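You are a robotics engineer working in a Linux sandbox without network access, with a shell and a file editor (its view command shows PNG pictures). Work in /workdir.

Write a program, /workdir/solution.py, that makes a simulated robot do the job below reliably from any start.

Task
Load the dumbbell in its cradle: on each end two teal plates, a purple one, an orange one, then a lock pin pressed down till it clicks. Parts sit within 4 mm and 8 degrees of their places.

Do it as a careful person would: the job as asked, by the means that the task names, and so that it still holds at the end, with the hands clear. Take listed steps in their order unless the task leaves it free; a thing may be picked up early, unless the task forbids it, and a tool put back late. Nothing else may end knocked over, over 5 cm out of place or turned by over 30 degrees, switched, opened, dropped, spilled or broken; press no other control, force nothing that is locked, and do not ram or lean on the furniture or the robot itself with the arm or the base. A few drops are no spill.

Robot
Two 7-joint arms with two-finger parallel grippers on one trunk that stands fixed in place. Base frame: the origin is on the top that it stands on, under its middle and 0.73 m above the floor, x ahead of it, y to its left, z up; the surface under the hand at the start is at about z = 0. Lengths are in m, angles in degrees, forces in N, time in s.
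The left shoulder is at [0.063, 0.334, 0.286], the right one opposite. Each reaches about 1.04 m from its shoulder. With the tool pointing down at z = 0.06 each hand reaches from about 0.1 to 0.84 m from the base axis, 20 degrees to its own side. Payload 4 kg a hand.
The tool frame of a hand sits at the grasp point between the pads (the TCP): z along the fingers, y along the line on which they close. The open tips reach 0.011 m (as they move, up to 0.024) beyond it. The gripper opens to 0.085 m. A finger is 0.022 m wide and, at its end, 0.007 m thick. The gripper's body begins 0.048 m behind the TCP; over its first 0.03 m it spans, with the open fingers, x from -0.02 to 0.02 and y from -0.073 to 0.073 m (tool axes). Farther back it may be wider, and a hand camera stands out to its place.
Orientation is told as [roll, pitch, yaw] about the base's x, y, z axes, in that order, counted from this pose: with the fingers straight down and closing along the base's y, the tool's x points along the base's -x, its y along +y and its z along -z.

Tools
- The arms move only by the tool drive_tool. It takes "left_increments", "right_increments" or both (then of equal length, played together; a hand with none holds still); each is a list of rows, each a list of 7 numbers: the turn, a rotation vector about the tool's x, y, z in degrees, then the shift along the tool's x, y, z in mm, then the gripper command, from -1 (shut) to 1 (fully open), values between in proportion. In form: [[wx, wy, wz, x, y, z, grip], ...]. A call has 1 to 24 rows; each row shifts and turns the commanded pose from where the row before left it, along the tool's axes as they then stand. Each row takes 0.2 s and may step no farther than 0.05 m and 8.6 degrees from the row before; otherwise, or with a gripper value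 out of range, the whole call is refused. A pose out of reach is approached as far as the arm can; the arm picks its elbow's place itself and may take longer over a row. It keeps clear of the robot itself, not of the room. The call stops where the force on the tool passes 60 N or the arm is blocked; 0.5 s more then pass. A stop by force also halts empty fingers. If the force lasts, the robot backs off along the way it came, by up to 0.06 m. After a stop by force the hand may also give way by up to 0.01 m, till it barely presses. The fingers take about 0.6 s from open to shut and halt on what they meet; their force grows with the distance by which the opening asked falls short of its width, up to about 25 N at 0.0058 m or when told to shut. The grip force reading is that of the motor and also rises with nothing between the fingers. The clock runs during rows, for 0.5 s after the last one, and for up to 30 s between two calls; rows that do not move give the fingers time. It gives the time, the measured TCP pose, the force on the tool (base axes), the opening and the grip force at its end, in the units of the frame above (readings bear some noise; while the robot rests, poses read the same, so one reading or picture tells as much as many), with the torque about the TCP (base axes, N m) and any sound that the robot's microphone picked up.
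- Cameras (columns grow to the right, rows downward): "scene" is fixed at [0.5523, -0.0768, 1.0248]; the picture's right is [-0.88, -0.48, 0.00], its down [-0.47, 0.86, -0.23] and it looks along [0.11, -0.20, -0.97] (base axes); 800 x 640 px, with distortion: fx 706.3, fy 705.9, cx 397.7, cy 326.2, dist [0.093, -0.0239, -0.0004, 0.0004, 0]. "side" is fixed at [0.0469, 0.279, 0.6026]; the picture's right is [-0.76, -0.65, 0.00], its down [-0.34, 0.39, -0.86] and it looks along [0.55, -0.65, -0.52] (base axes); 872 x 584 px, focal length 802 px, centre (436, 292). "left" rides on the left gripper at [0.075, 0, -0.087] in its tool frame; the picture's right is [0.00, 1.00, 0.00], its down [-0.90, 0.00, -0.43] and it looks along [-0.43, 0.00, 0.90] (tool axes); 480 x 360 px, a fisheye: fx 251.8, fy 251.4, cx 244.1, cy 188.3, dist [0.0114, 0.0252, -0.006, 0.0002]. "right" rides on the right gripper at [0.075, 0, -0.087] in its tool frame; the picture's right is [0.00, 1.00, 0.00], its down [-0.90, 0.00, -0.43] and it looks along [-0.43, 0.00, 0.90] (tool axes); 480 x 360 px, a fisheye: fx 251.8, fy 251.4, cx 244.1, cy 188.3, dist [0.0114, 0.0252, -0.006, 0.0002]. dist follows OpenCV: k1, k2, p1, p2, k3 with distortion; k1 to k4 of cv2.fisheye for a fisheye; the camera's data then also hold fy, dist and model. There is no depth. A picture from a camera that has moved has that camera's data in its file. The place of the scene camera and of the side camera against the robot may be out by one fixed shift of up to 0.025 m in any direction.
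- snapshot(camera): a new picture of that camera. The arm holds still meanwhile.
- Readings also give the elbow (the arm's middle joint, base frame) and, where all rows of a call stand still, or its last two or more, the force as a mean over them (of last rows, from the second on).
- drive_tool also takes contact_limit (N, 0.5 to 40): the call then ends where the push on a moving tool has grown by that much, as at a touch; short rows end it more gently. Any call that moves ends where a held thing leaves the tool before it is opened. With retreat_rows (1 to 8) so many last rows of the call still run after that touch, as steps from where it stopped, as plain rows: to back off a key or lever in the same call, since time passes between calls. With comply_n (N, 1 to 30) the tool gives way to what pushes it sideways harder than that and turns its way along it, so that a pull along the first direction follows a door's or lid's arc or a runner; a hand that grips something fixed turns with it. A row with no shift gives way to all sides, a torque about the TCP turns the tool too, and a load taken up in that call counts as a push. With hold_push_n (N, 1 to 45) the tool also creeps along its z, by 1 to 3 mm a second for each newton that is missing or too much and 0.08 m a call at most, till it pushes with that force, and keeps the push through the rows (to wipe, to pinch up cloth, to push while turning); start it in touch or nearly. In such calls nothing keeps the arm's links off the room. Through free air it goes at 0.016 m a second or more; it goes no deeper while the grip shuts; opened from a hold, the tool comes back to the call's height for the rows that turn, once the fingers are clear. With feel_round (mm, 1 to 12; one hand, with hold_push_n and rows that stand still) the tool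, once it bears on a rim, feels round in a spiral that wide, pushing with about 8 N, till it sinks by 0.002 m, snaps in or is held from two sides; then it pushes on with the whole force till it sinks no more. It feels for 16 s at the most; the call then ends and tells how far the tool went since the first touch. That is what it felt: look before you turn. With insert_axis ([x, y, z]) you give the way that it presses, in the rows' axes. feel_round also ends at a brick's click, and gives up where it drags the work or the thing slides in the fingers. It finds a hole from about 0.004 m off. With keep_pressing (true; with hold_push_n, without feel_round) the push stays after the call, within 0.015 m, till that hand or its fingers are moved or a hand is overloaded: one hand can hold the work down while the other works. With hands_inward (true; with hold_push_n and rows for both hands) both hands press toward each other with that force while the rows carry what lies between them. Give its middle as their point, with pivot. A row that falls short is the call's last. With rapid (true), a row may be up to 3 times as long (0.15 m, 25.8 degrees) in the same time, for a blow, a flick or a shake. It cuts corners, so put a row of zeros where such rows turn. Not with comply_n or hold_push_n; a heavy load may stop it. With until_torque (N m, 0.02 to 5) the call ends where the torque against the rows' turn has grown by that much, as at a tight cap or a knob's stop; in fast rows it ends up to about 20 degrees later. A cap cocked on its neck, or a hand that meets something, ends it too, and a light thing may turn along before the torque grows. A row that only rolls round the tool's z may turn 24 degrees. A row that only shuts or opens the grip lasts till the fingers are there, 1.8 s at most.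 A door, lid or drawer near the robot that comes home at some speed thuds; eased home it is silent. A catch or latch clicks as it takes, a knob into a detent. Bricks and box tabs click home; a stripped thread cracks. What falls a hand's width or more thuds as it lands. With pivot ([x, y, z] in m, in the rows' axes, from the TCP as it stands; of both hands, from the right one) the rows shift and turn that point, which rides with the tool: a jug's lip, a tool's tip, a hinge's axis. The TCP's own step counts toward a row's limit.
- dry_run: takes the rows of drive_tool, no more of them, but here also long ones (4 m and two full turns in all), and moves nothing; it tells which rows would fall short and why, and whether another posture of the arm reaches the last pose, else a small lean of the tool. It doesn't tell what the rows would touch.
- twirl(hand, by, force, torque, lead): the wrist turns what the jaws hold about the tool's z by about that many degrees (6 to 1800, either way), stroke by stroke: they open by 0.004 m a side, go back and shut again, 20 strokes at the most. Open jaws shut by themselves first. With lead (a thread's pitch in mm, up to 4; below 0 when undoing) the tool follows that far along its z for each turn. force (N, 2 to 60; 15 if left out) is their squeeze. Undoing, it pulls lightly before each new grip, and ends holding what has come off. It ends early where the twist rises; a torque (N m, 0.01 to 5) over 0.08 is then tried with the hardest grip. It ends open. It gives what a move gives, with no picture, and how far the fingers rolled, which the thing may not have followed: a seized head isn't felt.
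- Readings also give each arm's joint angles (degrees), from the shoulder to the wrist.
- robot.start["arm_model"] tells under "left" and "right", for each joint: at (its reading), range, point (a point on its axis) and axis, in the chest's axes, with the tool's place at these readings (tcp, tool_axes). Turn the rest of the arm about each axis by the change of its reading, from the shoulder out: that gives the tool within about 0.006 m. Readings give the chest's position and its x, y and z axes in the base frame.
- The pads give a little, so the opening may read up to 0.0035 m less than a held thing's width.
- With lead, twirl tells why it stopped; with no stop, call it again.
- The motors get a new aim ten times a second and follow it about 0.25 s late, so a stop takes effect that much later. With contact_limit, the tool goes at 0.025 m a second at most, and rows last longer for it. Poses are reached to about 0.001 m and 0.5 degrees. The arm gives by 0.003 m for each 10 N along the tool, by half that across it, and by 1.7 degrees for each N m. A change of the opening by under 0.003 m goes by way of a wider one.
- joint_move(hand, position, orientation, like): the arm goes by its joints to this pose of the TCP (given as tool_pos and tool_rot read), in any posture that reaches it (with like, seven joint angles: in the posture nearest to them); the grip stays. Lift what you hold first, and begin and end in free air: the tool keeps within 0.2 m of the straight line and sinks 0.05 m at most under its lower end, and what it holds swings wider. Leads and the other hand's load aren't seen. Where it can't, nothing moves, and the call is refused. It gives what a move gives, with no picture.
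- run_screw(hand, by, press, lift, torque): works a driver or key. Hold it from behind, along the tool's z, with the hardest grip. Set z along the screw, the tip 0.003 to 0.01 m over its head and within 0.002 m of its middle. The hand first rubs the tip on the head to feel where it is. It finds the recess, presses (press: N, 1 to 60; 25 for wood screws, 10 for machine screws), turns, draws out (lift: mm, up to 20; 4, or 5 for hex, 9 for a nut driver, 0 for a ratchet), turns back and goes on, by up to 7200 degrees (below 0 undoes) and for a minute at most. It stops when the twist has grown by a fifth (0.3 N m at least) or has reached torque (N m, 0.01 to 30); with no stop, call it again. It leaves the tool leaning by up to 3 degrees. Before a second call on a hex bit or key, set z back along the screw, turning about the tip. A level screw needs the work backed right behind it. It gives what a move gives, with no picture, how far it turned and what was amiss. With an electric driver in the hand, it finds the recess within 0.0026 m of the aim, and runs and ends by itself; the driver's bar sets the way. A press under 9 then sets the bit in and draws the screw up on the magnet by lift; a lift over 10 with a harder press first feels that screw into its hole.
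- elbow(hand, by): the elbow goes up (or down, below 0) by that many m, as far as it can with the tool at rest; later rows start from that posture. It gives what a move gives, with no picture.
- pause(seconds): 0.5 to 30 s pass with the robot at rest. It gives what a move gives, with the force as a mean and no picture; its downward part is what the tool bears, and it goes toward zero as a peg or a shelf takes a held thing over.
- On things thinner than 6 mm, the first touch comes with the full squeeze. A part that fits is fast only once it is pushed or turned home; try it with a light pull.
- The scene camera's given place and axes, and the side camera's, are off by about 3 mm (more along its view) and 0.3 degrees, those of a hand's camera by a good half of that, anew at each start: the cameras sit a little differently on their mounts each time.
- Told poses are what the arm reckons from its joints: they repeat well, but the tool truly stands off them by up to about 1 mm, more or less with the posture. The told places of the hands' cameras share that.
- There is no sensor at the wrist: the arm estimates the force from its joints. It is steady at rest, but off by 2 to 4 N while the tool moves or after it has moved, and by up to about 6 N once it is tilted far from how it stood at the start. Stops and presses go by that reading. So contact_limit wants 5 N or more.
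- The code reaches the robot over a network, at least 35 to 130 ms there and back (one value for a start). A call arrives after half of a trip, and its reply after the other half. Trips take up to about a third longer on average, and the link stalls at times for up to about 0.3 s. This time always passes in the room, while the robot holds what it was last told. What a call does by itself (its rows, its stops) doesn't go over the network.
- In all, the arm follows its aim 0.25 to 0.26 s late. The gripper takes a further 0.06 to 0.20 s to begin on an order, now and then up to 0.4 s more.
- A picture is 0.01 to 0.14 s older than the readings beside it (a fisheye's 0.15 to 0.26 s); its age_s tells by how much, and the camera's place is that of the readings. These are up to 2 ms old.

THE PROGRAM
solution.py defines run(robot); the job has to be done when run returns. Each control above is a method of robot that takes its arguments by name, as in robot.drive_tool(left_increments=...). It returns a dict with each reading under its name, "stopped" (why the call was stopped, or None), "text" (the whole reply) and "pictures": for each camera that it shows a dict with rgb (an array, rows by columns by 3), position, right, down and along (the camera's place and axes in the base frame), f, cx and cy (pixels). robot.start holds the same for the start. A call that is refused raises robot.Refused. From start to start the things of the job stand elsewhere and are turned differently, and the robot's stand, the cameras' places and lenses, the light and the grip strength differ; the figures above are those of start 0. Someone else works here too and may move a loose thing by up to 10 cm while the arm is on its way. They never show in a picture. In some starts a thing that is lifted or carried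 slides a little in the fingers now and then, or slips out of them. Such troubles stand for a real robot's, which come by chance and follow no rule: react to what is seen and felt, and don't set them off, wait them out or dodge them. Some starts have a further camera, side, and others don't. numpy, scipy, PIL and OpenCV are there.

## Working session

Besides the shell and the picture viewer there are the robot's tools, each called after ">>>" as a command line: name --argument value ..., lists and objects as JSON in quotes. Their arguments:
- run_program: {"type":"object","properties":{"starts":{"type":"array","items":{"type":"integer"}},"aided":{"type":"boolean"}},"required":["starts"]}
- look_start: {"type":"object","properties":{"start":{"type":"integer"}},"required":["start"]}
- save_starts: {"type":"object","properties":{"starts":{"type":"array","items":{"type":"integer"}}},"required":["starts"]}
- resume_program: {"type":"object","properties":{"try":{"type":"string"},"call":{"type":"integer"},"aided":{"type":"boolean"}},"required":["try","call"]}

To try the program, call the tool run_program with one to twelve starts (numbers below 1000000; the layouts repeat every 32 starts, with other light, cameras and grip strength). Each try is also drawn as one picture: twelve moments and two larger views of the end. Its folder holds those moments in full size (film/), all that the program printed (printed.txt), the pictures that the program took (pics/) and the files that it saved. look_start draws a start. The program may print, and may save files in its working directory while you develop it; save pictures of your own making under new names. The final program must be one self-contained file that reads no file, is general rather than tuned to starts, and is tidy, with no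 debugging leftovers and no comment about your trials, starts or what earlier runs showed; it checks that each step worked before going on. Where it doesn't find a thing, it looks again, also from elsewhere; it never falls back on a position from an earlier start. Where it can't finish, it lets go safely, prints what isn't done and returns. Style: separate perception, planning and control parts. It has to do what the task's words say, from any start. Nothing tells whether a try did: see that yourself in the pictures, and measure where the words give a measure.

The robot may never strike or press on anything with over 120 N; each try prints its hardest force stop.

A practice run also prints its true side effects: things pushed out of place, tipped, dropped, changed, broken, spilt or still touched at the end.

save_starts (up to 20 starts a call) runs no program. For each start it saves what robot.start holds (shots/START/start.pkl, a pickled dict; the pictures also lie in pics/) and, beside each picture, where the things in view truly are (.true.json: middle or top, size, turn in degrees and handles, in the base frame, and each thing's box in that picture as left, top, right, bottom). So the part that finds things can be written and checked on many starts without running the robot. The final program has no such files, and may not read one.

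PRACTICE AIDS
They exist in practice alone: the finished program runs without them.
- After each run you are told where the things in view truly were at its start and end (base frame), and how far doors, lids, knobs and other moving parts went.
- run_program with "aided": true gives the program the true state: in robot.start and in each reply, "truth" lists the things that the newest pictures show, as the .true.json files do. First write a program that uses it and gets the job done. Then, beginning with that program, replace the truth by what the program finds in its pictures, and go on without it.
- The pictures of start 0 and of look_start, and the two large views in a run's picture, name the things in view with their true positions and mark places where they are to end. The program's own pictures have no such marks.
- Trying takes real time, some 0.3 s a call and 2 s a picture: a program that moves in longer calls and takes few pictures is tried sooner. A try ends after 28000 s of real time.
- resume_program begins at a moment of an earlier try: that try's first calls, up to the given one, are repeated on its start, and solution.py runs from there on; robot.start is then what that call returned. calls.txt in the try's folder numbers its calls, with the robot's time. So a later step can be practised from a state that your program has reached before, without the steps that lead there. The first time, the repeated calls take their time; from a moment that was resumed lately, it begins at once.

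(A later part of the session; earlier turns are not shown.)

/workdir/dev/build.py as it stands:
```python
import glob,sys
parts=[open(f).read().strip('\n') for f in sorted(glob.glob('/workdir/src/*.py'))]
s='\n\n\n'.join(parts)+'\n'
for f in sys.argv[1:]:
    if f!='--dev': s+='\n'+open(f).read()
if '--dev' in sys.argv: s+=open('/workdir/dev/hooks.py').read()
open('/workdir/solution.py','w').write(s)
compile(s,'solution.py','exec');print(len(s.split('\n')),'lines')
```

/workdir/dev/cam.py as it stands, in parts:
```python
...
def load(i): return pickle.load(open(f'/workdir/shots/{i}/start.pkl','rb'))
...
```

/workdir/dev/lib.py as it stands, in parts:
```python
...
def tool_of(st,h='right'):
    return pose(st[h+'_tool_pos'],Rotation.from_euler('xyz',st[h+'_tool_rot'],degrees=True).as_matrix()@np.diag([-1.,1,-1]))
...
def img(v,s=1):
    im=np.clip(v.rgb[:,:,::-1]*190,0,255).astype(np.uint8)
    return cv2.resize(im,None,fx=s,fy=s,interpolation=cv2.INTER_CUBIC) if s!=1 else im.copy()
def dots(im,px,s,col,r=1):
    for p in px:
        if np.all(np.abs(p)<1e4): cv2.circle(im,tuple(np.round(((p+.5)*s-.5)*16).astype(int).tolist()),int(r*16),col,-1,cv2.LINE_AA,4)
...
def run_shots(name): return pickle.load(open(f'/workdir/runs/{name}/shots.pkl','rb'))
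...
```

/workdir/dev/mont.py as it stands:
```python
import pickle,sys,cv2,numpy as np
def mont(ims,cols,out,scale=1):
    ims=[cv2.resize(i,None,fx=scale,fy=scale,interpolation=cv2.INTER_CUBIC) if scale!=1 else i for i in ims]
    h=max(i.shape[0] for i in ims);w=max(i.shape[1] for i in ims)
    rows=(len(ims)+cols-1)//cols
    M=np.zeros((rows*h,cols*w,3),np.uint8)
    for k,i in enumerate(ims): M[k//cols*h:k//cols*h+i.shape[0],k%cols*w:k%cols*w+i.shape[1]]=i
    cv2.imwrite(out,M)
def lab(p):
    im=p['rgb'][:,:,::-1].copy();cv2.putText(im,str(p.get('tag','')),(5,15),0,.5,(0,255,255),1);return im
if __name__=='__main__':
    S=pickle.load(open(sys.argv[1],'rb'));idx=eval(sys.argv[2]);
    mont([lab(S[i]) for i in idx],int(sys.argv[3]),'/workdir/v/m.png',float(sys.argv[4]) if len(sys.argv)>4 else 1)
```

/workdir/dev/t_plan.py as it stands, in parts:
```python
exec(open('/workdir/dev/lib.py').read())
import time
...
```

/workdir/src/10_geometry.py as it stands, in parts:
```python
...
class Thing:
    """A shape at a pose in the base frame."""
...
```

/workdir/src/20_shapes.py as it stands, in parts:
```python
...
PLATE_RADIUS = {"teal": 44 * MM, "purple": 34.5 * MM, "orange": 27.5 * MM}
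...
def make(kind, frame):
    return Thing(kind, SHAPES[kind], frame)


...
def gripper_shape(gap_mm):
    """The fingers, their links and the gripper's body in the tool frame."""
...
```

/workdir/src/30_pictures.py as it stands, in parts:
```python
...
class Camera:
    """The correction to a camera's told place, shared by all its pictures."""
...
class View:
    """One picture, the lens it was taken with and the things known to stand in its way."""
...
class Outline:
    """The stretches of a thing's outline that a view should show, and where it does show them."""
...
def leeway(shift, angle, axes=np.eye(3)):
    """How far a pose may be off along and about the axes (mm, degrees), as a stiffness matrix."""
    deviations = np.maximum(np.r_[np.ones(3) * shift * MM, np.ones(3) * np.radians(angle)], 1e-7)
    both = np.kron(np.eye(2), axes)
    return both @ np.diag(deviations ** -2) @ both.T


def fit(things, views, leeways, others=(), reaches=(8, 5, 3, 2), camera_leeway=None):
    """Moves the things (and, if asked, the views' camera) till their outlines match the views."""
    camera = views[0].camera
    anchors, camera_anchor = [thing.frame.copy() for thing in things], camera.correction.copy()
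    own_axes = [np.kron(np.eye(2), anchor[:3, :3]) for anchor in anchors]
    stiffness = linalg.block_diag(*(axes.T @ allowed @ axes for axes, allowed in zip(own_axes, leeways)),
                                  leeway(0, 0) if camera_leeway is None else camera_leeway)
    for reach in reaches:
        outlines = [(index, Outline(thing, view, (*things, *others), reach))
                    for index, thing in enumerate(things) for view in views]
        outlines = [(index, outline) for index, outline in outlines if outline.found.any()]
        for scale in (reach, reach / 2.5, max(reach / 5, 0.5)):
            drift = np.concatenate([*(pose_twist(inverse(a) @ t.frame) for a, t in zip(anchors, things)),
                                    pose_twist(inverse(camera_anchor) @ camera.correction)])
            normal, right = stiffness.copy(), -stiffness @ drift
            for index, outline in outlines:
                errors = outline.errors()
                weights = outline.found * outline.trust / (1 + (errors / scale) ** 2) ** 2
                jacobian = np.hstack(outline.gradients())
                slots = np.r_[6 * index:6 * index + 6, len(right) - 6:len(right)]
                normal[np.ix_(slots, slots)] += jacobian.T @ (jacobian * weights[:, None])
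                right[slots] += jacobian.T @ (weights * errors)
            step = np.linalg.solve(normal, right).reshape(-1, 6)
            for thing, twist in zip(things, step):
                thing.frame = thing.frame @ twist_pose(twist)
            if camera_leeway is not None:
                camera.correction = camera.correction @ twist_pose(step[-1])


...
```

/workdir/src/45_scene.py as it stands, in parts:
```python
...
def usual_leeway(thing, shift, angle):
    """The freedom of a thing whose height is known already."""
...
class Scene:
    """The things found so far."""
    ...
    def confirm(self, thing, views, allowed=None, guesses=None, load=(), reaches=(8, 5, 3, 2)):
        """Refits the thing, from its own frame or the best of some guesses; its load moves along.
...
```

```bash
cd /workdir && cut -c1-230 runs/010_start11/log.txt | grep -v "^  \[[0-9]*\] shot" | head -90
```

```text
  [1] drive 9  t 3.7 [350.5, 349.9, 379.6] [0.0, 0.0, 0.1] F [1.2, -3.6, -0.4] gap 85.3 0.1 q [58, -8, 54, 98, 7, 87, 176] 
  [2] elbow 0 {'hand': 'right', 'by': 0.2} t 4.6 [396.4, -486.1, 364.1] [0.0, 0.0, -0.1] F [1.4, 0.5, 2.5] gap 85.3 0.0 q [9, 9, 41, 88, -6, 85, -148] 
  [3] drive 12  t 7.6 [269.4, -359.7, 330.3] [-0.2, 0.1, 90.3] F [0.2, -0.4, 1.5] gap 85.3 0.1 q [26, -16, 25, 114, 7, 80, -94] 
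  [5] drive 5  t 9.8 [427.6, -408.8, 330.0] [0.2, 3.3, 90.2] F [0.3, -1.0, 2.1] gap 85.3 0.1 q [20, 9, 35, 93, -2, 78, -74] 
  [6] drive 7  t 11.8 [426.9, -408.3, 214.9] [0.1, 3.3, 90.3] F [0.9, 0.2, 1.6] gap 85.3 0.1 q [17, 16, 34, 109, -6, 57, -71] 
  [8] drive 8  t 14.3 [727.4, -410.1, 215.2] [0.1, 3.8, 89.8] F [0.0, -0.2, 1.3] gap 85.3 0.0 q [2, 59, 30, 30, -21, 94, -77] 
  [9] drive 4  t 15.7 [727.3, -409.7, 215.4] [0.0, 3.7, 89.8] F [0.1, -1.6, 1.5] gap 85.3 0.1 q [2, 58, 30, 31, -21, 93, -77] 
  [11] drive 14  t 19.2 [586.6, -374.7, 214.1] [0.1, 13.7, -179.8] F [1.2, -0.4, 1.6] gap 85.3 0.0 q [0, 25, 8, 94, -7, 48, 11] 
  [12] drive 4  t 20.6 [587.2, -374.5, 191.3] [0.0, 13.6, -179.9] F [-1.1, 1.1, 1.1] gap 85.3 0.1 q [-1, 27, 8, 96, -7, 44, 12] 
  [14] drive 1  t 21.5 [586.7, -374.6, 199.6] [0.0, 13.7, -179.9] F [-0.1, 0.4, 1.5] gap 85.3 0.0 q [-1, 26, 8, 95, -7, 46, 11] 
  [15] drive 14  t 25.0 [750.0, -272.6, 199.3] [5.1, 10.9, -89.0] F [0.0, -0.2, 2.3] gap 85.3 0.0 q [-4, 57, -15, 37, 2, 82, 87] 
  [16] drive 4  t 26.4 [749.9, -272.6, 199.6] [5.1, 10.9, -89.0] F [-0.7, 1.2, 1.3] gap 85.3 0.0 q [-4, 57, -15, 37, 2, 82, 87] 
  [18] drive 1  t 27.3 [749.8, -272.8, 215.4] [5.0, 10.9, -89.0] F [0.7, 1.2, 0.5] gap 85.3 0.2 q [-4, 57, -15, 34, 2, 84, 87] 
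  [19] drive 5  t 29.0 [576.9, -268.6, 215.9] [0.1, 5.6, -89.8] F [-1.0, -0.3, 0.9] gap 85.3 0.1 q [-6, 34, -16, 79, 3, 68, 82] 
  [20] drive 4  t 30.4 [577.4, -268.5, 215.7] [0.0, 5.7, -89.8] F [-1.1, -1.1, 1.1] gap 85.3 0.1 q [-6, 34, -16, 79, 3, 68, 82] 
  [22] drive 5  t 32.1 [386.6, -272.2, 215.8] [0.1, 10.2, -89.9] F [1.7, 0.7, 1.1] gap 85.3 0.0 q [-18, 11, -21, 115, -8, 55, 92] 
  [23] drive 4  t 33.5 [387.4, -271.9, 200.6] [-0.2, 10.4, -90.0] F [0.6, 0.4, 1.0] gap 85.3 0.0 q [-18, 12, -21, 116, -8, 52, 92] 
SURVEY missing [] cradle [590, -465, 0]  | rack [759, -254, 0]  | rack [373, -259, 0]  | teal [329, -252, 54]  | teal [418, -267, 54]  | teal [714, -249, 54]  | teal [848, -263, 54]  | purple [373, -259, 44]  | purple [759, -254, 
    confirm bar True a0.76/662 moved [0.0, 0.0, -0.1] 0.0deg err [0.1, -0.6, -0.3] tilt 0
    examine_bar True roll 0 offset [-16.1, 111.7, -27.3] err [0.1, -0.6, -0.3] tilt 0
STEP Transfer pin [722.0, -426.6, 33.7] -> rack y251 l1|y216 l0 short 9 cost 0.0 cpu 14
  [25] drive 10  t 49.2 [723.9, -423.6, 200.9] [-0.5, 0.4, -108.9] F [-0.6, -0.7, -0.5] gap 33.1 0.0 q [-10, 59, -7, 30, 5, 91, 78] 
  [26] drive 6  t 51.0 [723.3, -424.2, 117.9] [-0.3, 0.3, -108.9] F [-1.8, -0.4, 1.2] gap 33.1 0.0 q [-10, 60, -7, 42, 6, 78, 77] 
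    confirm pin True a0.97/40 moved [0.4, 0.1, -0.0] 2.3deg err [0.3, -0.5, 0.2] tilt 0
  [28] drive 15 {'contact_limit': 10} t 54.7 [724.4, -422.8, 47.1] [-0.4, 0.3, -111.5] F [0.4, 0.4, 0.2] gap 33.1 0.0 q [-10, 64, -6, 46, 6, 70, 74] 
    feel short 0.0
  [29] drive 1  t 55.9 [724.1, -422.9, 47.8] [-0.4, 0.3, -111.5] F [1.7, -1.4, 1.4] gap 17.7 26.7 q [-10, 64, -6, 46, 6, 70, 74] 
  [30] drive 4  t 57.3 [724.4, -423.1, 77.2] [-0.4, 0.3, -111.5] F [0.9, -1.1, 0.6] gap 17.7 26.8 q [-10, 63, -6, 45, 6, 73, 74] 
  [31] drive 2  t 58.3 [724.0, -422.8, 120.2] [-0.4, 0.3, -111.5] F [-0.3, 0.6, 0.9] gap 17.7 26.8 q [-10, 60, -7, 42, 6, 78, 74] 
  [32] drive 8  t 60.5 [465.8, -270.9, 120.7] [0.2, 0.4, -144.1] F [0.9, 0.1, 3.0] gap 17.7 27.2 q [9, 27, 2, 110, -1, 43, 29] 
  [33] drive 4  t 61.9 [465.9, -271.1, 104.8] [0.1, 0.3, -144.0] F [0.1, 0.6, 1.1] gap 17.7 27.6 q [9, 29, 1, 110, -1, 40, 29] 
    confirm pin True a0.86/35 moved [-0.9, -1.0, -2.2] 0.4deg err [-0.4, -1.7, -1.3] tilt 1
    confirm rack True a0.92/72 moved [-0.1, 0.1, -0.0] 0.3deg err [-0.1, -0.4, -0.0] tilt 0
  [35] drive 3  t 63.4 [466.6, -270.4, 94.9] [-0.2, -0.6, -144.4] F [-0.3, -0.9, 1.1] gap 17.7 26.8 q [9, 31, 2, 110, -1, 40, 28] 
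  [36] drive 10 {'contact_limit': 8} t 66.0 [466.3, -270.5, 64.8] [0.2, -0.5, -144.4] F [-0.4, -0.1, -0.6] gap 17.7 26.8 q [10, 34, 2, 112, -1, 35, 28] 
    feel short -0.2
  [37] drive 1  t 67.2 [466.2, -270.5, 64.8] [0.2, -0.5, -144.4] F [-0.7, 0.5, 0.1] gap 25.2 0.1 q [10, 34, 2, 112, -1, 35, 28] 
  [38] drive 8  t 69.4 [466.2, -269.9, 125.3] [0.2, -0.5, -144.4] F [0.2, -0.9, 2.1] gap 25.2 0.0 q [10, 27, 2, 108, 0, 45, 28] 
    confirm pin True a1.00/40 moved [1.6, 0.9, -0.0] 0.3deg err [0.3, -0.2, 1.0] tilt 0
STEP Transfer bar [574.1, -353.6, 31.7] -> cradle y177 l0|y180 l0 short 0 cost 0.0 cpu 14
  [40] drive 5  t 71.3 [573.9, -353.8, 124.9] [-0.2, -0.1, 177.2] F [-0.7, 1.1, 0.1] gap 41.2 0.2 q [4, 38, 12, 88, -9, 55, 7] 
  [41] drive 4  t 72.7 [574.0, -354.0, 109.2] [0.0, 0.0, 177.3] F [-0.3, 1.1, 1.1] gap 41.2 0.0 q [4, 39, 11, 89, -9, 53, 8] 
    confirm bar True a0.62/196 moved [0.1, -0.6, -0.0] 0.2deg err [0.2, -1.3, -0.4] tilt 0
  [43] drive 15 {'contact_limit': 10} t 76.5 [574.3, -354.3, 39.3] [0.0, -0.1, 177.3] F [0.3, 0.1, 1.1] gap 41.2 0.2 q [4, 46, 11, 92, -12, 44, 10] 
    feel short -0.4
  [44] drive 1  t 77.7 [574.2, -353.8, 39.6] [-0.1, -0.1, 177.3] F [-0.4, 3.4, 1.6] gap 26.7 26.7 q [4, 46, 11, 92, -12, 44, 10] 
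  [45] drive 3  t 78.9 [574.1, -354.8, 69.6] [0.0, -0.1, 177.3] F [-0.9, -0.3, -3.5] gap 26.7 27.0 q [4, 43, 12, 91, -11, 48, 9] 
  [46] drive 2  t 79.9 [573.6, -354.2, 107.4] [0.0, -0.1, 177.3] F [0.4, -1.2, -4.7] gap 26.7 26.6 q [5, 40, 12, 89, -10, 52, 8] 
  [47] drive 3  t 81.1 [589.9, -466.0, 106.1] [-0.4, 0.0, -180.0] F [-1.0, -0.2, -2.8] gap 26.7 26.7 q [-8, 43, 11, 81, -9, 56, 22] 
  [48] drive 4  t 82.4 [589.5, -466.4, 106.4] [-0.2, 0.0, 179.9] F [-0.1, 0.1, -3.1] gap 26.7 26.8 q [-8, 43, 11, 82, -9, 56, 22] 
    confirm bar True a0.68/160 moved [-0.1, -0.2, 1.1] 0.5deg err [0.4, -0.6, 0.5] tilt 1
Traceback (most recent call last):
  File "solution.py", line 2167, in run
    try: _run(_Spy(robot))
         ~~~~^^^^^^^^^^^^^
  File "solution.py", line 2129, in run
    undone = Job(robot).run()
  File "solution.py", line 2119, in run
    self._work()
    ~~~~~~~~~~^^
  File "solution.py", line 2103, in _work
    self.worker.perform(step)
    ~~~~~~~~~~~~~~~~~~~^^^^^^
  File "<string>", line 5, in g
  File "solution.py", line 1880, in perform
    {Transfer: self._transfer, Haul: self._haul, Stroke: self._stroke}[type(step)](*step)
    ~~~~~~~~~~~~~~~~~~~~~~~~~~~~~~~~~~~~~~~~~~~~~~~~~~~~~~~~~~~~~~~~~~~~~~~~~~~~~~^^^^^^^
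  File "solution.py", line 1967, in _transfer
    short = self._insert(thing, grasp, berth, seat)
  File "solution.py", line 1980, in _insert
    self._check(berth.host, view)
    ~~~~~~~~~~~^^^^^^^^^^^^^^^^^^
  File "solution.py", line 1918, in _check
    gone = dumbbell.refit([view])
  File "solution.py", line 1157, in refit
    scene.confirm(self.cradle, views, usual_leeway(self.cradle, 1, 0.2), load=[self.bar, *parts] * self.in_cradle)
                                                                              ~~~~~~~~~~~~~~~~~~~^~~~~~~~~~~~~~~~
TypeError: can't multiply sequence by non-int of type 'numpy.bool'

>> real 118 s, cpu 15 s
```

```bash
cd /workdir && python3 - <<'E'
p='/workdir/src/47_dumbbell.py'; s=open(p).read()
s=s.replace('''        scene.confirm(self.cradle, views, usual_leeway(self.cradle, 1, 0.2), load=[self.bar, *parts] * self.in_cradle)
        if not self.seated:
''','''        load = [self.bar, *parts] if self.seated else []
        scene.confirm(self.cradle, views, usual_leeway(self.cradle, 1, 0.2), load=load)
        if not self.seated:
''')
open(p,'w').write(s)
p='/workdir/src/30_pictures.py'; s=open(p).read()
s=s.replace('''                                  leeway(0, 0) if camera_leeway is None else camera_leeway)
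''','''                                  leeway(0, 0) if camera_leeway is None else camera_leeway)
    for index, thing in enumerate(things):
        if thing.kind == "pin" or thing.kind in PLATE_RADIUS:       # its spin does not show
            stiffness[6 * index + 3, 6 * index + 3] += 1e14
''')
open(p,'w').write(s)
E
cat > dev/lg.sh <<'E'
#!/bin/bash
# compact log: lg.sh RUN [from] [to]
grep -v "^  \[[0-9]*\] shot" /workdir/runs/$1/log.txt | awk '!/^  \[[0-9]+\] drive/ || /stopped|lick|ound|hold_push/' | sed -E "s/q \[[^]]*\]//; s/the commanded pose now lies.*got//; s/the force on the tool changed by as much as was asked/CONTACT/; s/\(right hand\)//; s/    confirm/ c/; s/, /,/g" | cut -c1-${W:-200} | sed -n "${2:-1},${3:-9999}p"
E
chmod +x dev/lg.sh; python3 dev/build.py --dev
```

```text
2176 lines
```

>>> run_program --starts '[11,22]' --aided true

```text
start 11: the program ran to its end; ended at 1391 s after 814 calls; force stops 0; side effects: none; picture: runs/011_start11/film.png
truly, at the start (base frame, m): dumbbell bar middle [0.574, -0.353, 0.032], turned 177.0 degrees; large weight plate middle [0.328, -0.251, 0.054], turned -99.0 degrees; large weight plate middle [0.417, -0.266, 0.054], turned -99.0 degrees; medium weight plate middle [0.373, -0.259, 0.044], turned -99.0 degrees; small weight plate middle [0.284, -0.244, 0.037], turned -99.0 degrees; large weight plate middle [0.713, -0.249, 0.054], turned -95.0 degrees; large weight plate middle [0.848, -0.262, 0.054], turned -95.0 degrees; medium weight plate middle [0.758, -0.253, 0.044], turned -95.0 degrees; small weight plate middle [0.803, -0.257, 0.037], turned -95.0 degrees; lock pin middle [0.528, -0.258, 0.021], turned 99.0 degrees; lock pin middle [0.722, -0.426, 0.021],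 turned 75.0 degrees; dumbbell leaflet middle [0.53, -0.741, 0.133], turned -173.0 degrees; bar rest middle [0.574, -0.353, 0.019], turned 177.0 degrees; plate rack middle [0.373, -0.259, 0.019], turned 171.0 degrees
truly, at the end (base frame, m): dumbbell bar middle [0.591, -0.465, 0.059], turned 180.0 degrees; large weight plate middle [0.52, -0.465, 0.058], turned -90.0 degrees; large weight plate middle [0.651, -0.465, 0.058], turned -90.0 degrees; medium weight plate middle [0.673, -0.465, 0.058], turned -90.0 degrees; small weight plate middle [0.284, -0.244, 0.038], turned -99.0 degrees; large weight plate middle [0.531, -0.465, 0.058], turned -90.0 degrees; large weight plate middle [0.662, -0.465, 0.058], turned -90.0 degrees; medium weight plate middle [0.509, -0.465, 0.058], turned -90.0 degrees; small weight plate middle [0.765, -0.255, 0.037], turned -93.0 degrees; lock pin middle [0.528, -0.258, 0.021], turned 99.0 degrees; lock pin middle [0.462, -0.273, 0.033], turned 53.0 degrees; plate rack middle [0.373, -0.259, 0.019], turned 171.0 degrees; bar rest middle [0.574, -0.354, 0.019], turned 177.0 degrees
Setback: the teal plate is not where it should be.
Setback: the teal plate is not where it should be.
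Setback: the teal plate is not where it should be.
Setback: the teal plate is not where it should be.
Setback: the teal plate is not where it should be.
Setback: the teal plate is not where it should be.
Setback: not found: teal.
Setback: not found: teal.
Setback: not found: teal.
Setback: not found: teal.
Setback: not found: teal, purple.
Setback: not found: teal.
Not done: not found: teal.
real 1597 s, cpu 158 s

start 22: the program ran to its end; ended at 996 s after 594 calls; force stops 0; side effects: none; picture: runs/011_start22/film.png
truly, at the start (base frame, m): dumbbell bar middle [0.581, -0.309, 0.032], turned 177.0 degrees; large weight plate middle [0.299, -0.221, 0.054], turned -85.0 degrees; large weight plate middle [0.389, -0.213, 0.054], turned -85.0 degrees; medium weight plate middle [0.344, -0.217, 0.044], turned -85.0 degrees; small weight plate middle [0.255, -0.225, 0.037], turned -85.0 degrees; large weight plate middle [0.674, -0.219, 0.054], turned -91.0 degrees; large weight plate middle [0.809, -0.221, 0.054], turned -91.0 degrees; medium weight plate middle [0.719, -0.22, 0.044], turned -91.0 degrees; small weight plate middle [0.764, -0.221, 0.037], turned -91.0 degrees; lock pin middle [0.391, -0.323, 0.021], turned 144.0 degrees; lock pin middle [0.749, -0.284, 0.021], turned 19.0 degrees; dumbbell leaflet middle [0.483, -0.659, 0.133], turned 168.0 degrees; bar rest middle [0.581, -0.309, 0.019], turned 177.0 degrees; plate rack middle [0.344, -0.217, 0.019], turned -175.0 degrees
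truly, at the end (base frame, m): dumbbell bar middle [0.538, -0.415, 0.059], turned 180.0 degrees; large weight plate middle [0.466, -0.415, 0.058], turned -90.0 degrees; large weight plate middle [0.598, -0.415, 0.058], turned 90.0 degrees; medium weight plate middle [0.344, -0.217, 0.044], turned -85.0 degrees; small weight plate middle [0.255, -0.225, 0.038], turned -85.0 degrees; large weight plate middle [0.478, -0.415, 0.058], turned 90.0 degrees; large weight plate middle [0.808, -0.221, 0.054], turned -91.0 degrees; medium weight plate middle [0.718, -0.22, 0.045], turned -91.0 degrees; small weight plate middle [0.763, -0.221, 0.038], turned -91.0 degrees; lock pin middle [0.391, -0.323, 0.021], turned 144.0 degrees; lock pin middle [0.749, -0.284, 0.021], turned 19.0 degrees; plate rack middle [0.344, -0.217, 0.019], turned -175.0 degrees; dumbbell leaflet middle [0.483, -0.659, 0.133], turned 168.0 degrees; bar rest middle [0.581, -0.311, 0.019], turned 177.0 degrees
Setback: the bar is not where it should be.
Setback: the bar is not where it should be.
Setback: the bar is not where it should be.
Setback: the bar is not where it should be.
Setback: the bar is not where it should be.
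Setback: the bar is not where it should be.
Setback: the bar is not where it should be.
Setback: the bar is not where it should be.
Setback: the bar is not where it should be.
Setback: the teal plate is not where it should be.
Setback: not found: teal.
Setback: no way was found to go on.
Not done: the bar is not seated in the cradle; a purple plate is not on the near end; a orange plate is not on the near end; the near end is not locked; a teal plate is not on the far end; a purple plate is not on the far end; a orange plate is not on the far end; the far end is not locked.
real 1186 s, cpu 80 s
```

```bash
cd /workdir && W=150 dev/lg.sh 011_start11 | grep -n "STEP\|False\|>>\|SURVEY\|feel" | cut -c1-150 | head -90
```

```text
2:SURVEY missing [] cradle [590,-465,0]  | rack [759,-254,0]  | rack [373,-259,0]  | teal [418,-266,54]  | teal [329,-251,54]  | teal [849,-262,54]  |
5:STEP Transfer pin [722.2,-426.6,33.6] -> rack y240 l1|y216 l0 short 9 cost 0.0 cpu 15
7:    feel short -0.4
10:    feel short -0.2
12:STEP Transfer bar [574.2,-353.6,31.6] -> cradle y177 l0|y180 l0 short 0 cost 0.0 cpu 16
14:    feel short -0.2
18:    feel short 3.8
22:STEP Transfer teal [714.0,-249.3,53.9] -> bar y265 l1|y270 l0 short 20 cost 0.0 cpu 17
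24:    feel short -0.5
28:    feel short -0.8
32:STEP Stroke teal [515.5,-465.5,58.0]  cpu 17
33:    feel short -1.1
34:    feel short 4.3
50:SURVEY missing [] cradle [590,-466,0]  | rack [759,-254,0]  | rack [373,-259,0]  | teal [418,-267,55]  | teal [329,-252,54]  | teal [848,-262,54]  
51:STEP Transfer teal [418.0,-266.8,54.5] -> bar y261 l1|y270 l10 short 20 cost 0.0 cpu 21
53:    feel short -0.8
58:    feel short -0.5
63:STEP Stroke teal [673.0,-465.3,58.0]  cpu 22
64:    feel short -1.2
65:    feel short 1.4
68: c teal False a0.00/22 moved [0.0,0.0,0.0] 0.0deg err [0.2,-0.5,0.1] tilt 90
70:>> Setback: the teal plate is not where it should be.
85:SURVEY missing [] cradle [591,-466,0]  | rack [759,-254,0]  | rack [373,-259,0]  | teal [650,-465,58]  | teal [328,-252,54]  | teal [848,-262,54]  
86:STEP Transfer teal [328.4,-251.7,54.3] -> bar y261 l20|y270 l0 short 20 cost 0.0 cpu 26
88:    feel short -1.1
94:    feel short -0.7
100:STEP Stroke teal [499.5,-465.5,58.0]  cpu 27
101:    feel short -1.0
102:    feel short 2.5
108:STEP Haul rack [758.6,-254.0,-0.0]  cpu 27
110:    feel short -1.0
111:    feel short 1.4
113:STEP Transfer teal [809.9,-259.8,54.1] -> bar y266 l21|y270 l10 short 20 cost 2.5 cpu 28
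115:    feel short -0.8
122:    feel short -0.2
129:STEP Stroke teal [685.8,-465.3,58.0]  cpu 28
130:    feel short -1.6
131:    feel short 3.3
135: c teal False a0.00/14 moved [0.0,0.0,0.0] 0.0deg err [-0.6,-0.6,0.0] tilt 90
138:>> Setback: the teal plate is not where it should be.
153:SURVEY missing [] cradle [591,-466,0]  | rack [720,-252,0]  | rack [373,-260,0]  | teal [651,-465,58]  | teal [520,-465,58]  | teal [663,-465,58] 
154:STEP Transfer purple [720.4,-252.2,44.2] -> bar y264 l10|y270 l0 short 20 cost 0.0 cpu 32
156:    feel short -0.6
164:    feel short -0.5
172:STEP Stroke purple [490.2,-465.4,58.0]  cpu 33
173:    feel short -0.5
174:    feel short 2.1
182:STEP Transfer purple [373.1,-259.1,44.7] -> bar y261 l20|y270 l0 short 20 cost 0.0 cpu 34
184:    feel short 0.0
193:    feel short 0.5
202:STEP Stroke purple [696.2,-465.5,58.0]  cpu 35
203:    feel short -1.7
204:    feel short 1.4
213:STEP Transfer orange [766.0,-256.4,37.4] -> bar y85 l20|y270 l0 short 19 cost 0.0 cpu 36
215:    feel short -1.1
220: c teal False a0.14/35 moved [0.0,0.0,0.0] 0.0deg err [1.9,-0.2,0.1] tilt 90
225:>> Setback: the teal plate is not where it should be.
226:    feel short 0.1
241:SURVEY missing [] cradle [590,-466,0]  | rack [720,-252,0]  | rack [373,-259,0]  | teal [651,-466,58]  | teal [520,-466,58]  | teal [662,-466,58] 
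242:STEP Transfer orange [765.6,-255.7,37.5] -> bar y265 l20|y270 l0 short 20 cost 0.0 cpu 40
244:    feel short -0.7
249: c teal False a0.10/41 moved [0.0,0.0,0.0] 0.0deg err [1.4,-0.7,0.4] tilt 90
254:>> Setback: the teal plate is not where it should be.
255:    feel short 0.6
270:SURVEY missing [] cradle [590,-466,0]  | rack [720,-252,0]  | rack [373,-259,0]  | teal [651,-465,58]  | teal [520,-464,58]  | teal [662,-465,58] 
271:STEP Transfer orange [765.5,-255.9,37.4] -> bar y267 l10|y269 l0 short 19 cost 0.0 cpu 44
273:    feel short -0.0
277: c teal False a0.42/38 moved [0.0,0.0,0.0] 0.0deg err [2.0,0.3,0.4] tilt 90
283:>> Setback: the teal plate is not where it should be.
284:    feel short -0.5
299:SURVEY missing [] cradle [590,-466,0]  | rack [721,-252,0]  | rack [373,-259,0]  | teal [652,-467,58]  | teal [520,-464,58]  | teal [663,-465,58] 
300:STEP Transfer orange [765.6,-256.5,37.3] -> bar y87 l20|y269 l0 short 18 cost 0.0 cpu 49
302:    feel short -0.1
306: c teal False a0.11/38 moved [0.0,0.0,0.0] 0.0deg err [2.5,0.3,0.4] tilt 90
307: c teal False a0.53/60 moved [0.0,0.0,0.0] 0.0deg err [1.5,0.4,0.5] tilt 90
309: c teal False a0.00/19 moved [0.0,0.0,0.0] 0.0deg err [3.2,-1.6,0.3] tilt 90
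312:>> Setback: the teal plate is not where it should be.
313:    feel short 0.5
318: c teal False a0.32/243 moved [0.0,0.0,0.0] 0.0deg err [2.4,-0.3,0.1] tilt 90
328:SURVEY missing ['teal'] cradle [590,-467,0]  | rack [720,-252,0]  | rack [373,-259,0]  | teal [655,-472,58]  | teal [520,-465,58]  | teal [531,-46
331: c teal False a0.09/100 moved [0.0,0.0,0.0] 0.0deg err [3.6,-7.4,0.3] tilt 90
332: c teal False a0.44/258 moved [0.0,0.0,0.0] 0.0deg err [-0.1,-0.4,0.5] tilt 90
333: c teal False a0.33/241 moved [0.0,0.0,0.0] 0.0deg err [0.4,-0.3,0.4] tilt 90
334: c purple False a0.11/152 moved [0.0,0.0,0.0] 0.0deg err [1.1,-0.4,0.1] tilt 90
335: c purple False a0.00/155 moved [0.0,0.0,0.0] 0.0deg err [1.4,-3.5,0.0] tilt 90
342:SURVEY missing ['teal','purple'] cradle [590,-467,0]  | rack [720,-252,0]  | rack [373,-259,0]  | orange [284,-244,38]  | orange [765,-256,37]  | 
351: c teal False a0.40/309 moved [0.0,0.0,0.0] 0.0deg err [0.7,0.4,0.2] tilt 90
352:SURVEY missing ['teal'] cradle [590,-467,0]  | rack [720,-253,0]  | rack [373,-259,0]  | orange [284,-244,38]  | orange [765,-256,37]  | bar [591,
353:>> Setback: not found: teal.
365:SURVEY missing ['teal'] cradle [590,-467,0]  | rack [720,-252,0]  | rack [373,-259,0]  | orange [285,-244,38]  | orange [765,-256,37]  | bar [592,
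```

```bash
cd /workdir && W=150 dev/lg.sh 011_start22 | grep -n "STEP\|False\|>>\|SURVEY\|feel\|c bar" | cut -c1-130 | head -70
```

```text
2:SURVEY missing [] cradle [540,-415,0]  | rack [344,-218,0]  | rack [719,-220,0]  | teal [389,-213,54]  | teal [674,-220,54]  | t
3: c bar True a0.74/633 moved [0.1,0.2,-0.9] 0.9deg err [0.5,-0.4,-0.4] tilt 0
5:STEP Transfer bar [581.5,-309.4,31.6] -> cradle y177 l0|y180 l0 short 0 cost 0.0 cpu 15
6: c bar True a0.78/194 moved [-0.3,-0.2,0.0] 0.1deg err [0.2,-0.6,-0.4] tilt 0
7:    feel short -1.0
8: c bar True a0.63/144 moved [1.2,-0.7,1.9] 0.9deg err [-0.0,-0.7,1.1] tilt 0
11:    feel short 3.9
13: c bar True a0.63/257 moved [0.6,0.4,0.5] 0.2deg err [0.8,-0.3,0.5] tilt 0
15:STEP Transfer teal [674.2,-219.6,53.8] -> bar y269 l0|y270 l0 short 20 cost 0.0 cpu 16
17:    feel short -0.8
20: c bar False a0.27/80 moved [0.0,0.0,0.0] 0.0deg err [0.7,-2.2,0.0] tilt 0
21:>> Setback: the bar is not where it should be.
22:    feel short -0.7
33: c bar True a0.79/491 moved [-0.1,1.8,0.3] 0.1deg err [0.5,-0.4,0.3] tilt 0
37:SURVEY missing [] cradle [540,-417,0]  | rack [344,-218,0]  | rack [719,-220,0]  | teal [389,-213,54]  | teal [674,-221,54]  | 
38:STEP Transfer teal [674.3,-220.6,54.0] -> bar y269 l10|y270 l0 short 20 cost 0.0 cpu 21
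40:    feel short -1.5
43: c bar False a0.29/80 moved [0.0,0.0,0.0] 0.0deg err [-0.1,-3.5,0.0] tilt 0
44:>> Setback: the bar is not where it should be.
45:    feel short -0.2
56: c bar True a0.79/278 moved [0.6,3.5,0.2] 0.2deg err [0.5,0.0,0.2] tilt 0
60:SURVEY missing [] cradle [539,-419,0]  | rack [344,-217,0]  | rack [719,-220,0]  | teal [389,-213,54]  | teal [673,-220,54]  | 
61:STEP Transfer bar [540.5,-415.0,59.2] -> cradle y180 l0|y180 l0 short 0 cost 0.5 cpu 24
62: c bar True a0.75/133 moved [-0.5,-0.7,-0.1] 0.1deg err [0.0,-0.6,0.1] tilt 0
63:    feel short 0.0
64: c bar True a0.70/156 moved [0.1,-0.7,0.1] 0.2deg err [-0.4,-0.4,0.1] tilt 0
67:    feel short 3.4
69: c bar True a0.64/261 moved [0.2,-0.0,0.7] 0.3deg err [0.4,-0.5,0.7] tilt 0
71:STEP Transfer teal [673.2,-219.5,54.0] -> bar y269 l0|y270 l0 short 20 cost 0.0 cpu 25
73:    feel short -0.8
76: c bar False a0.26/81 moved [0.0,0.0,0.0] 0.0deg err [0.1,-2.2,0.0] tilt 0
77:>> Setback: the bar is not where it should be.
78:    feel short -0.1
89: c bar True a0.77/417 moved [0.2,2.0,0.1] 0.1deg err [0.3,-0.3,0.1] tilt 0
93:SURVEY missing [] cradle [540,-417,0]  | rack [344,-218,0]  | rack [719,-220,0]  | teal [389,-213,54]  | teal [675,-220,54]  | 
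94:STEP Transfer teal [674.5,-220.0,54.1] -> bar y89 l0|y270 l0 short 20 cost 0.0 cpu 29
96:    feel short -0.1
99: c bar False a0.22/82 moved [0.0,0.0,0.0] 0.0deg err [0.5,-2.7,0.0] tilt 0
100:>> Setback: the bar is not where it should be.
101:    feel short 5.6
112: c bar True a0.81/485 moved [-0.1,2.2,0.2] 0.1deg err [0.4,-0.5,0.2] tilt 0
116:SURVEY missing [] cradle [540,-418,0]  | rack [344,-218,0]  | rack [719,-221,0]  | teal [389,-213,54]  | teal [674,-219,54]  |
117:STEP Transfer teal [674.3,-218.8,54.2] -> bar y270 l10|y270 l0 short 20 cost 0.0 cpu 33
119:    feel short -0.1
122: c bar False a0.22/81 moved [0.0,0.0,0.0] 0.0deg err [0.2,-2.3,0.0] tilt 0
123:>> Setback: the bar is not where it should be.
124:    feel short 2.7
135: c bar True a0.80/274 moved [0.0,2.3,0.2] 0.2deg err [0.2,0.0,0.2] tilt 0
139:SURVEY missing [] cradle [540,-417,0]  | rack [344,-217,0]  | rack [719,-220,0]  | teal [389,-213,54]  | teal [673,-219,54]  |
140:STEP Transfer teal [673.3,-218.5,54.1] -> bar y269 l0|y270 l0 short 20 cost 0.0 cpu 37
142:    feel short -0.6
145: c bar False a0.28/81 moved [0.0,0.0,0.0] 0.0deg err [0.2,-2.2,0.0] tilt 0
146:>> Setback: the bar is not where it should be.
148:    feel short 12.0
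159: c bar True a0.78/418 moved [0.1,2.0,0.2] 0.1deg err [0.3,-0.2,0.2] tilt 0
163:SURVEY missing [] cradle [540,-417,0]  | rack [344,-217,0]  | rack [719,-220,0]  | teal [389,-213,54]  | teal [674,-220,55]  |
164:STEP Transfer teal [674.0,-219.6,54.5] -> bar y90 l0|y270 l0 short 20 cost 0.0 cpu 41
166:    feel short -0.5
169: c bar False a0.27/81 moved [0.0,0.0,0.0] 0.0deg err [0.3,-2.5,0.0] tilt 0
170:>> Setback: the bar is not where it should be.
171:    feel short 2.7
182: c bar True a0.81/490 moved [-0.1,2.1,0.3] 0.1deg err [0.3,-0.5,0.3] tilt 0
186:SURVEY missing [] cradle [540,-418,0]  | rack [344,-218,0]  | rack [719,-220,0]  | teal [389,-213,54]  | teal [673,-218,54]  |
187:STEP Transfer teal [673.1,-218.0,54.4] -> bar y89 l10|y270 l0 short 20 cost 0.0 cpu 45
189:    feel short -1.0
192: c bar False a0.23/80 moved [0.0,0.0,0.0] 0.0deg err [0.4,-2.7,0.0] tilt 0
193:>> Setback: the bar is not where it should be.
194:    feel short -0.6
205: c bar True a0.79/274 moved [-0.0,2.7,0.1] 0.2deg err [0.3,0.0,0.1] tilt 0
209:SURVEY missing [] cradle [540,-418,0]  | rack [344,-217,0]  | rack [719,-220,0]  | teal [389,-213,54]  | teal [673,-218,54]  |
```

```bash
cd /workdir && cat >> dev/lib.py <<'E'
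def notes(name): return pickle.load(open(f'/workdir/runs/{name}/notes.pkl','rb'))
def view_of(p,corr=None):
    cam=Camera()
    if corr is not None: cam.correction=corr.copy()
    return View(p,cam,[Thing('gripper',gripper_shape(round(p['state']['right_finger_gap']*1e3)),tool_of(p['state']))])
def scene_of(L):
    sc=Scene();sc.things=[make(k,f.copy()) for k,f in L];return sc
def show(v,things,others,s=2,reach=4,im=None):
    im=img(v,s) if im is None else im
    for t in things:
        o=Outline(t,v,others,reach)
        dots(im,o.pixels,s,(0,255,0),.9);dots(im,o.pixels[~o.found],s,(0,0,255),1.1);dots(im,o.targets[o.found],s,(255,0,255),.7)
    return im
E
cat > dev/v6.py <<'E'
# v6.py RUN shot:kinds ... : overlay of the scene as it stood at the first confirm after that shot
exec(open('/workdir/dev/lib.py').read())
run=sys.argv[1];S=run_shots(run);N=notes(run);ims=[]
for a in sys.argv[2:]:
    i,kinds=a.split(':');i=int(i)
    n=[n for n in N if n[0]=='confirm' and n[1]==i+1]
    n=n[0] if n else [n for n in N if n[1]<=i+1][-1]
    sc=scene_of(n[2]);v=view_of(S[i],n[3])
    im=show(v,[t for t in sc.things if t.kind in kinds.split(',')],sc.things);cv2.putText(im,a,(5,20),0,.6,(0,0,255),2);ims.append(im)
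while len(ims)%2: ims.append(ims[0]*0)
cv2.imwrite('/workdir/v/a.png',np.vstack([np.hstack(ims[i:i+2]) for i in range(0,len(ims),2)]))
E
grep -n "shot\|False\|STEP" runs/011_start22/log.txt | sed -n 10,24p | cut -c1-100;  grep -B8 "False" runs/011_start11/log.txt | grep "shot\|False" | head -12 | cut -c1-100
```

```text
40:  [34] shot 8 right
51:  [42] shot 9 right
56:  [47] shot 10 right
60:STEP Transfer teal [674.2, -219.6, 53.8] -> bar y269 l0|y270 l0 short 20 cost 0.0 cpu 16
63:  [50] shot 11 right
72:  [57] shot 12 right
75:    confirm bar False a0.27/80 moved [0.0, 0.0, 0.0] 0.0deg err [0.7, -2.2, 0.0] tilt 0
87:  [67] shot 13 right
91:  [71] shot 14 right
94:  [74] shot 15 right
98:  [78] shot 16 right
102:  [82] shot 17 right
105:  [85] shot 18 right
121:STEP Transfer teal [674.3, -220.6, 54.0] -> bar y269 l10|y270 l0 short 20 cost 0.0 cpu 21
124:  [88] shot 19 right
  [127] shot 27 right
    confirm teal False a0.00/22 moved [0.0, 0.0, 0.0] 0.0deg err [0.2, -0.5, 0.1] tilt 90
  [206] shot 43 right
    confirm teal False a0.00/14 moved [0.0, 0.0, 0.0] 0.0deg err [-0.6, -0.6, 0.0] tilt 90
  [287] shot 59 right
    confirm teal False a0.14/35 moved [0.0, 0.0, 0.0] 0.0deg err [1.9, -0.2, 0.1] tilt 90
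  [326] shot 67 right
    confirm teal False a0.10/41 moved [0.0, 0.0, 0.0] 0.0deg err [1.4, -0.7, 0.4] tilt 90
  [364] shot 75 right
    confirm teal False a0.42/38 moved [0.0, 0.0, 0.0] 0.0deg err [2.0, 0.3, 0.4] tilt 90
  [404] shot 83 right
    confirm teal False a0.11/38 moved [0.0, 0.0, 0.0] 0.0deg err [2.5, 0.3, 0.4] tilt 90
```

```bash
cd /workdir && python3 dev/v6.py 011_start22 12:cradle,bar,teal 18:cradle,bar && cp v/a.png v/b.png && python3 dev/v6.py 011_start11 27:cradle,bar,teal 43:cradle,bar,teal 59:cradle,bar,teal,purple,orange 26:cradle,bar,teal
```

```text
(no output)
```

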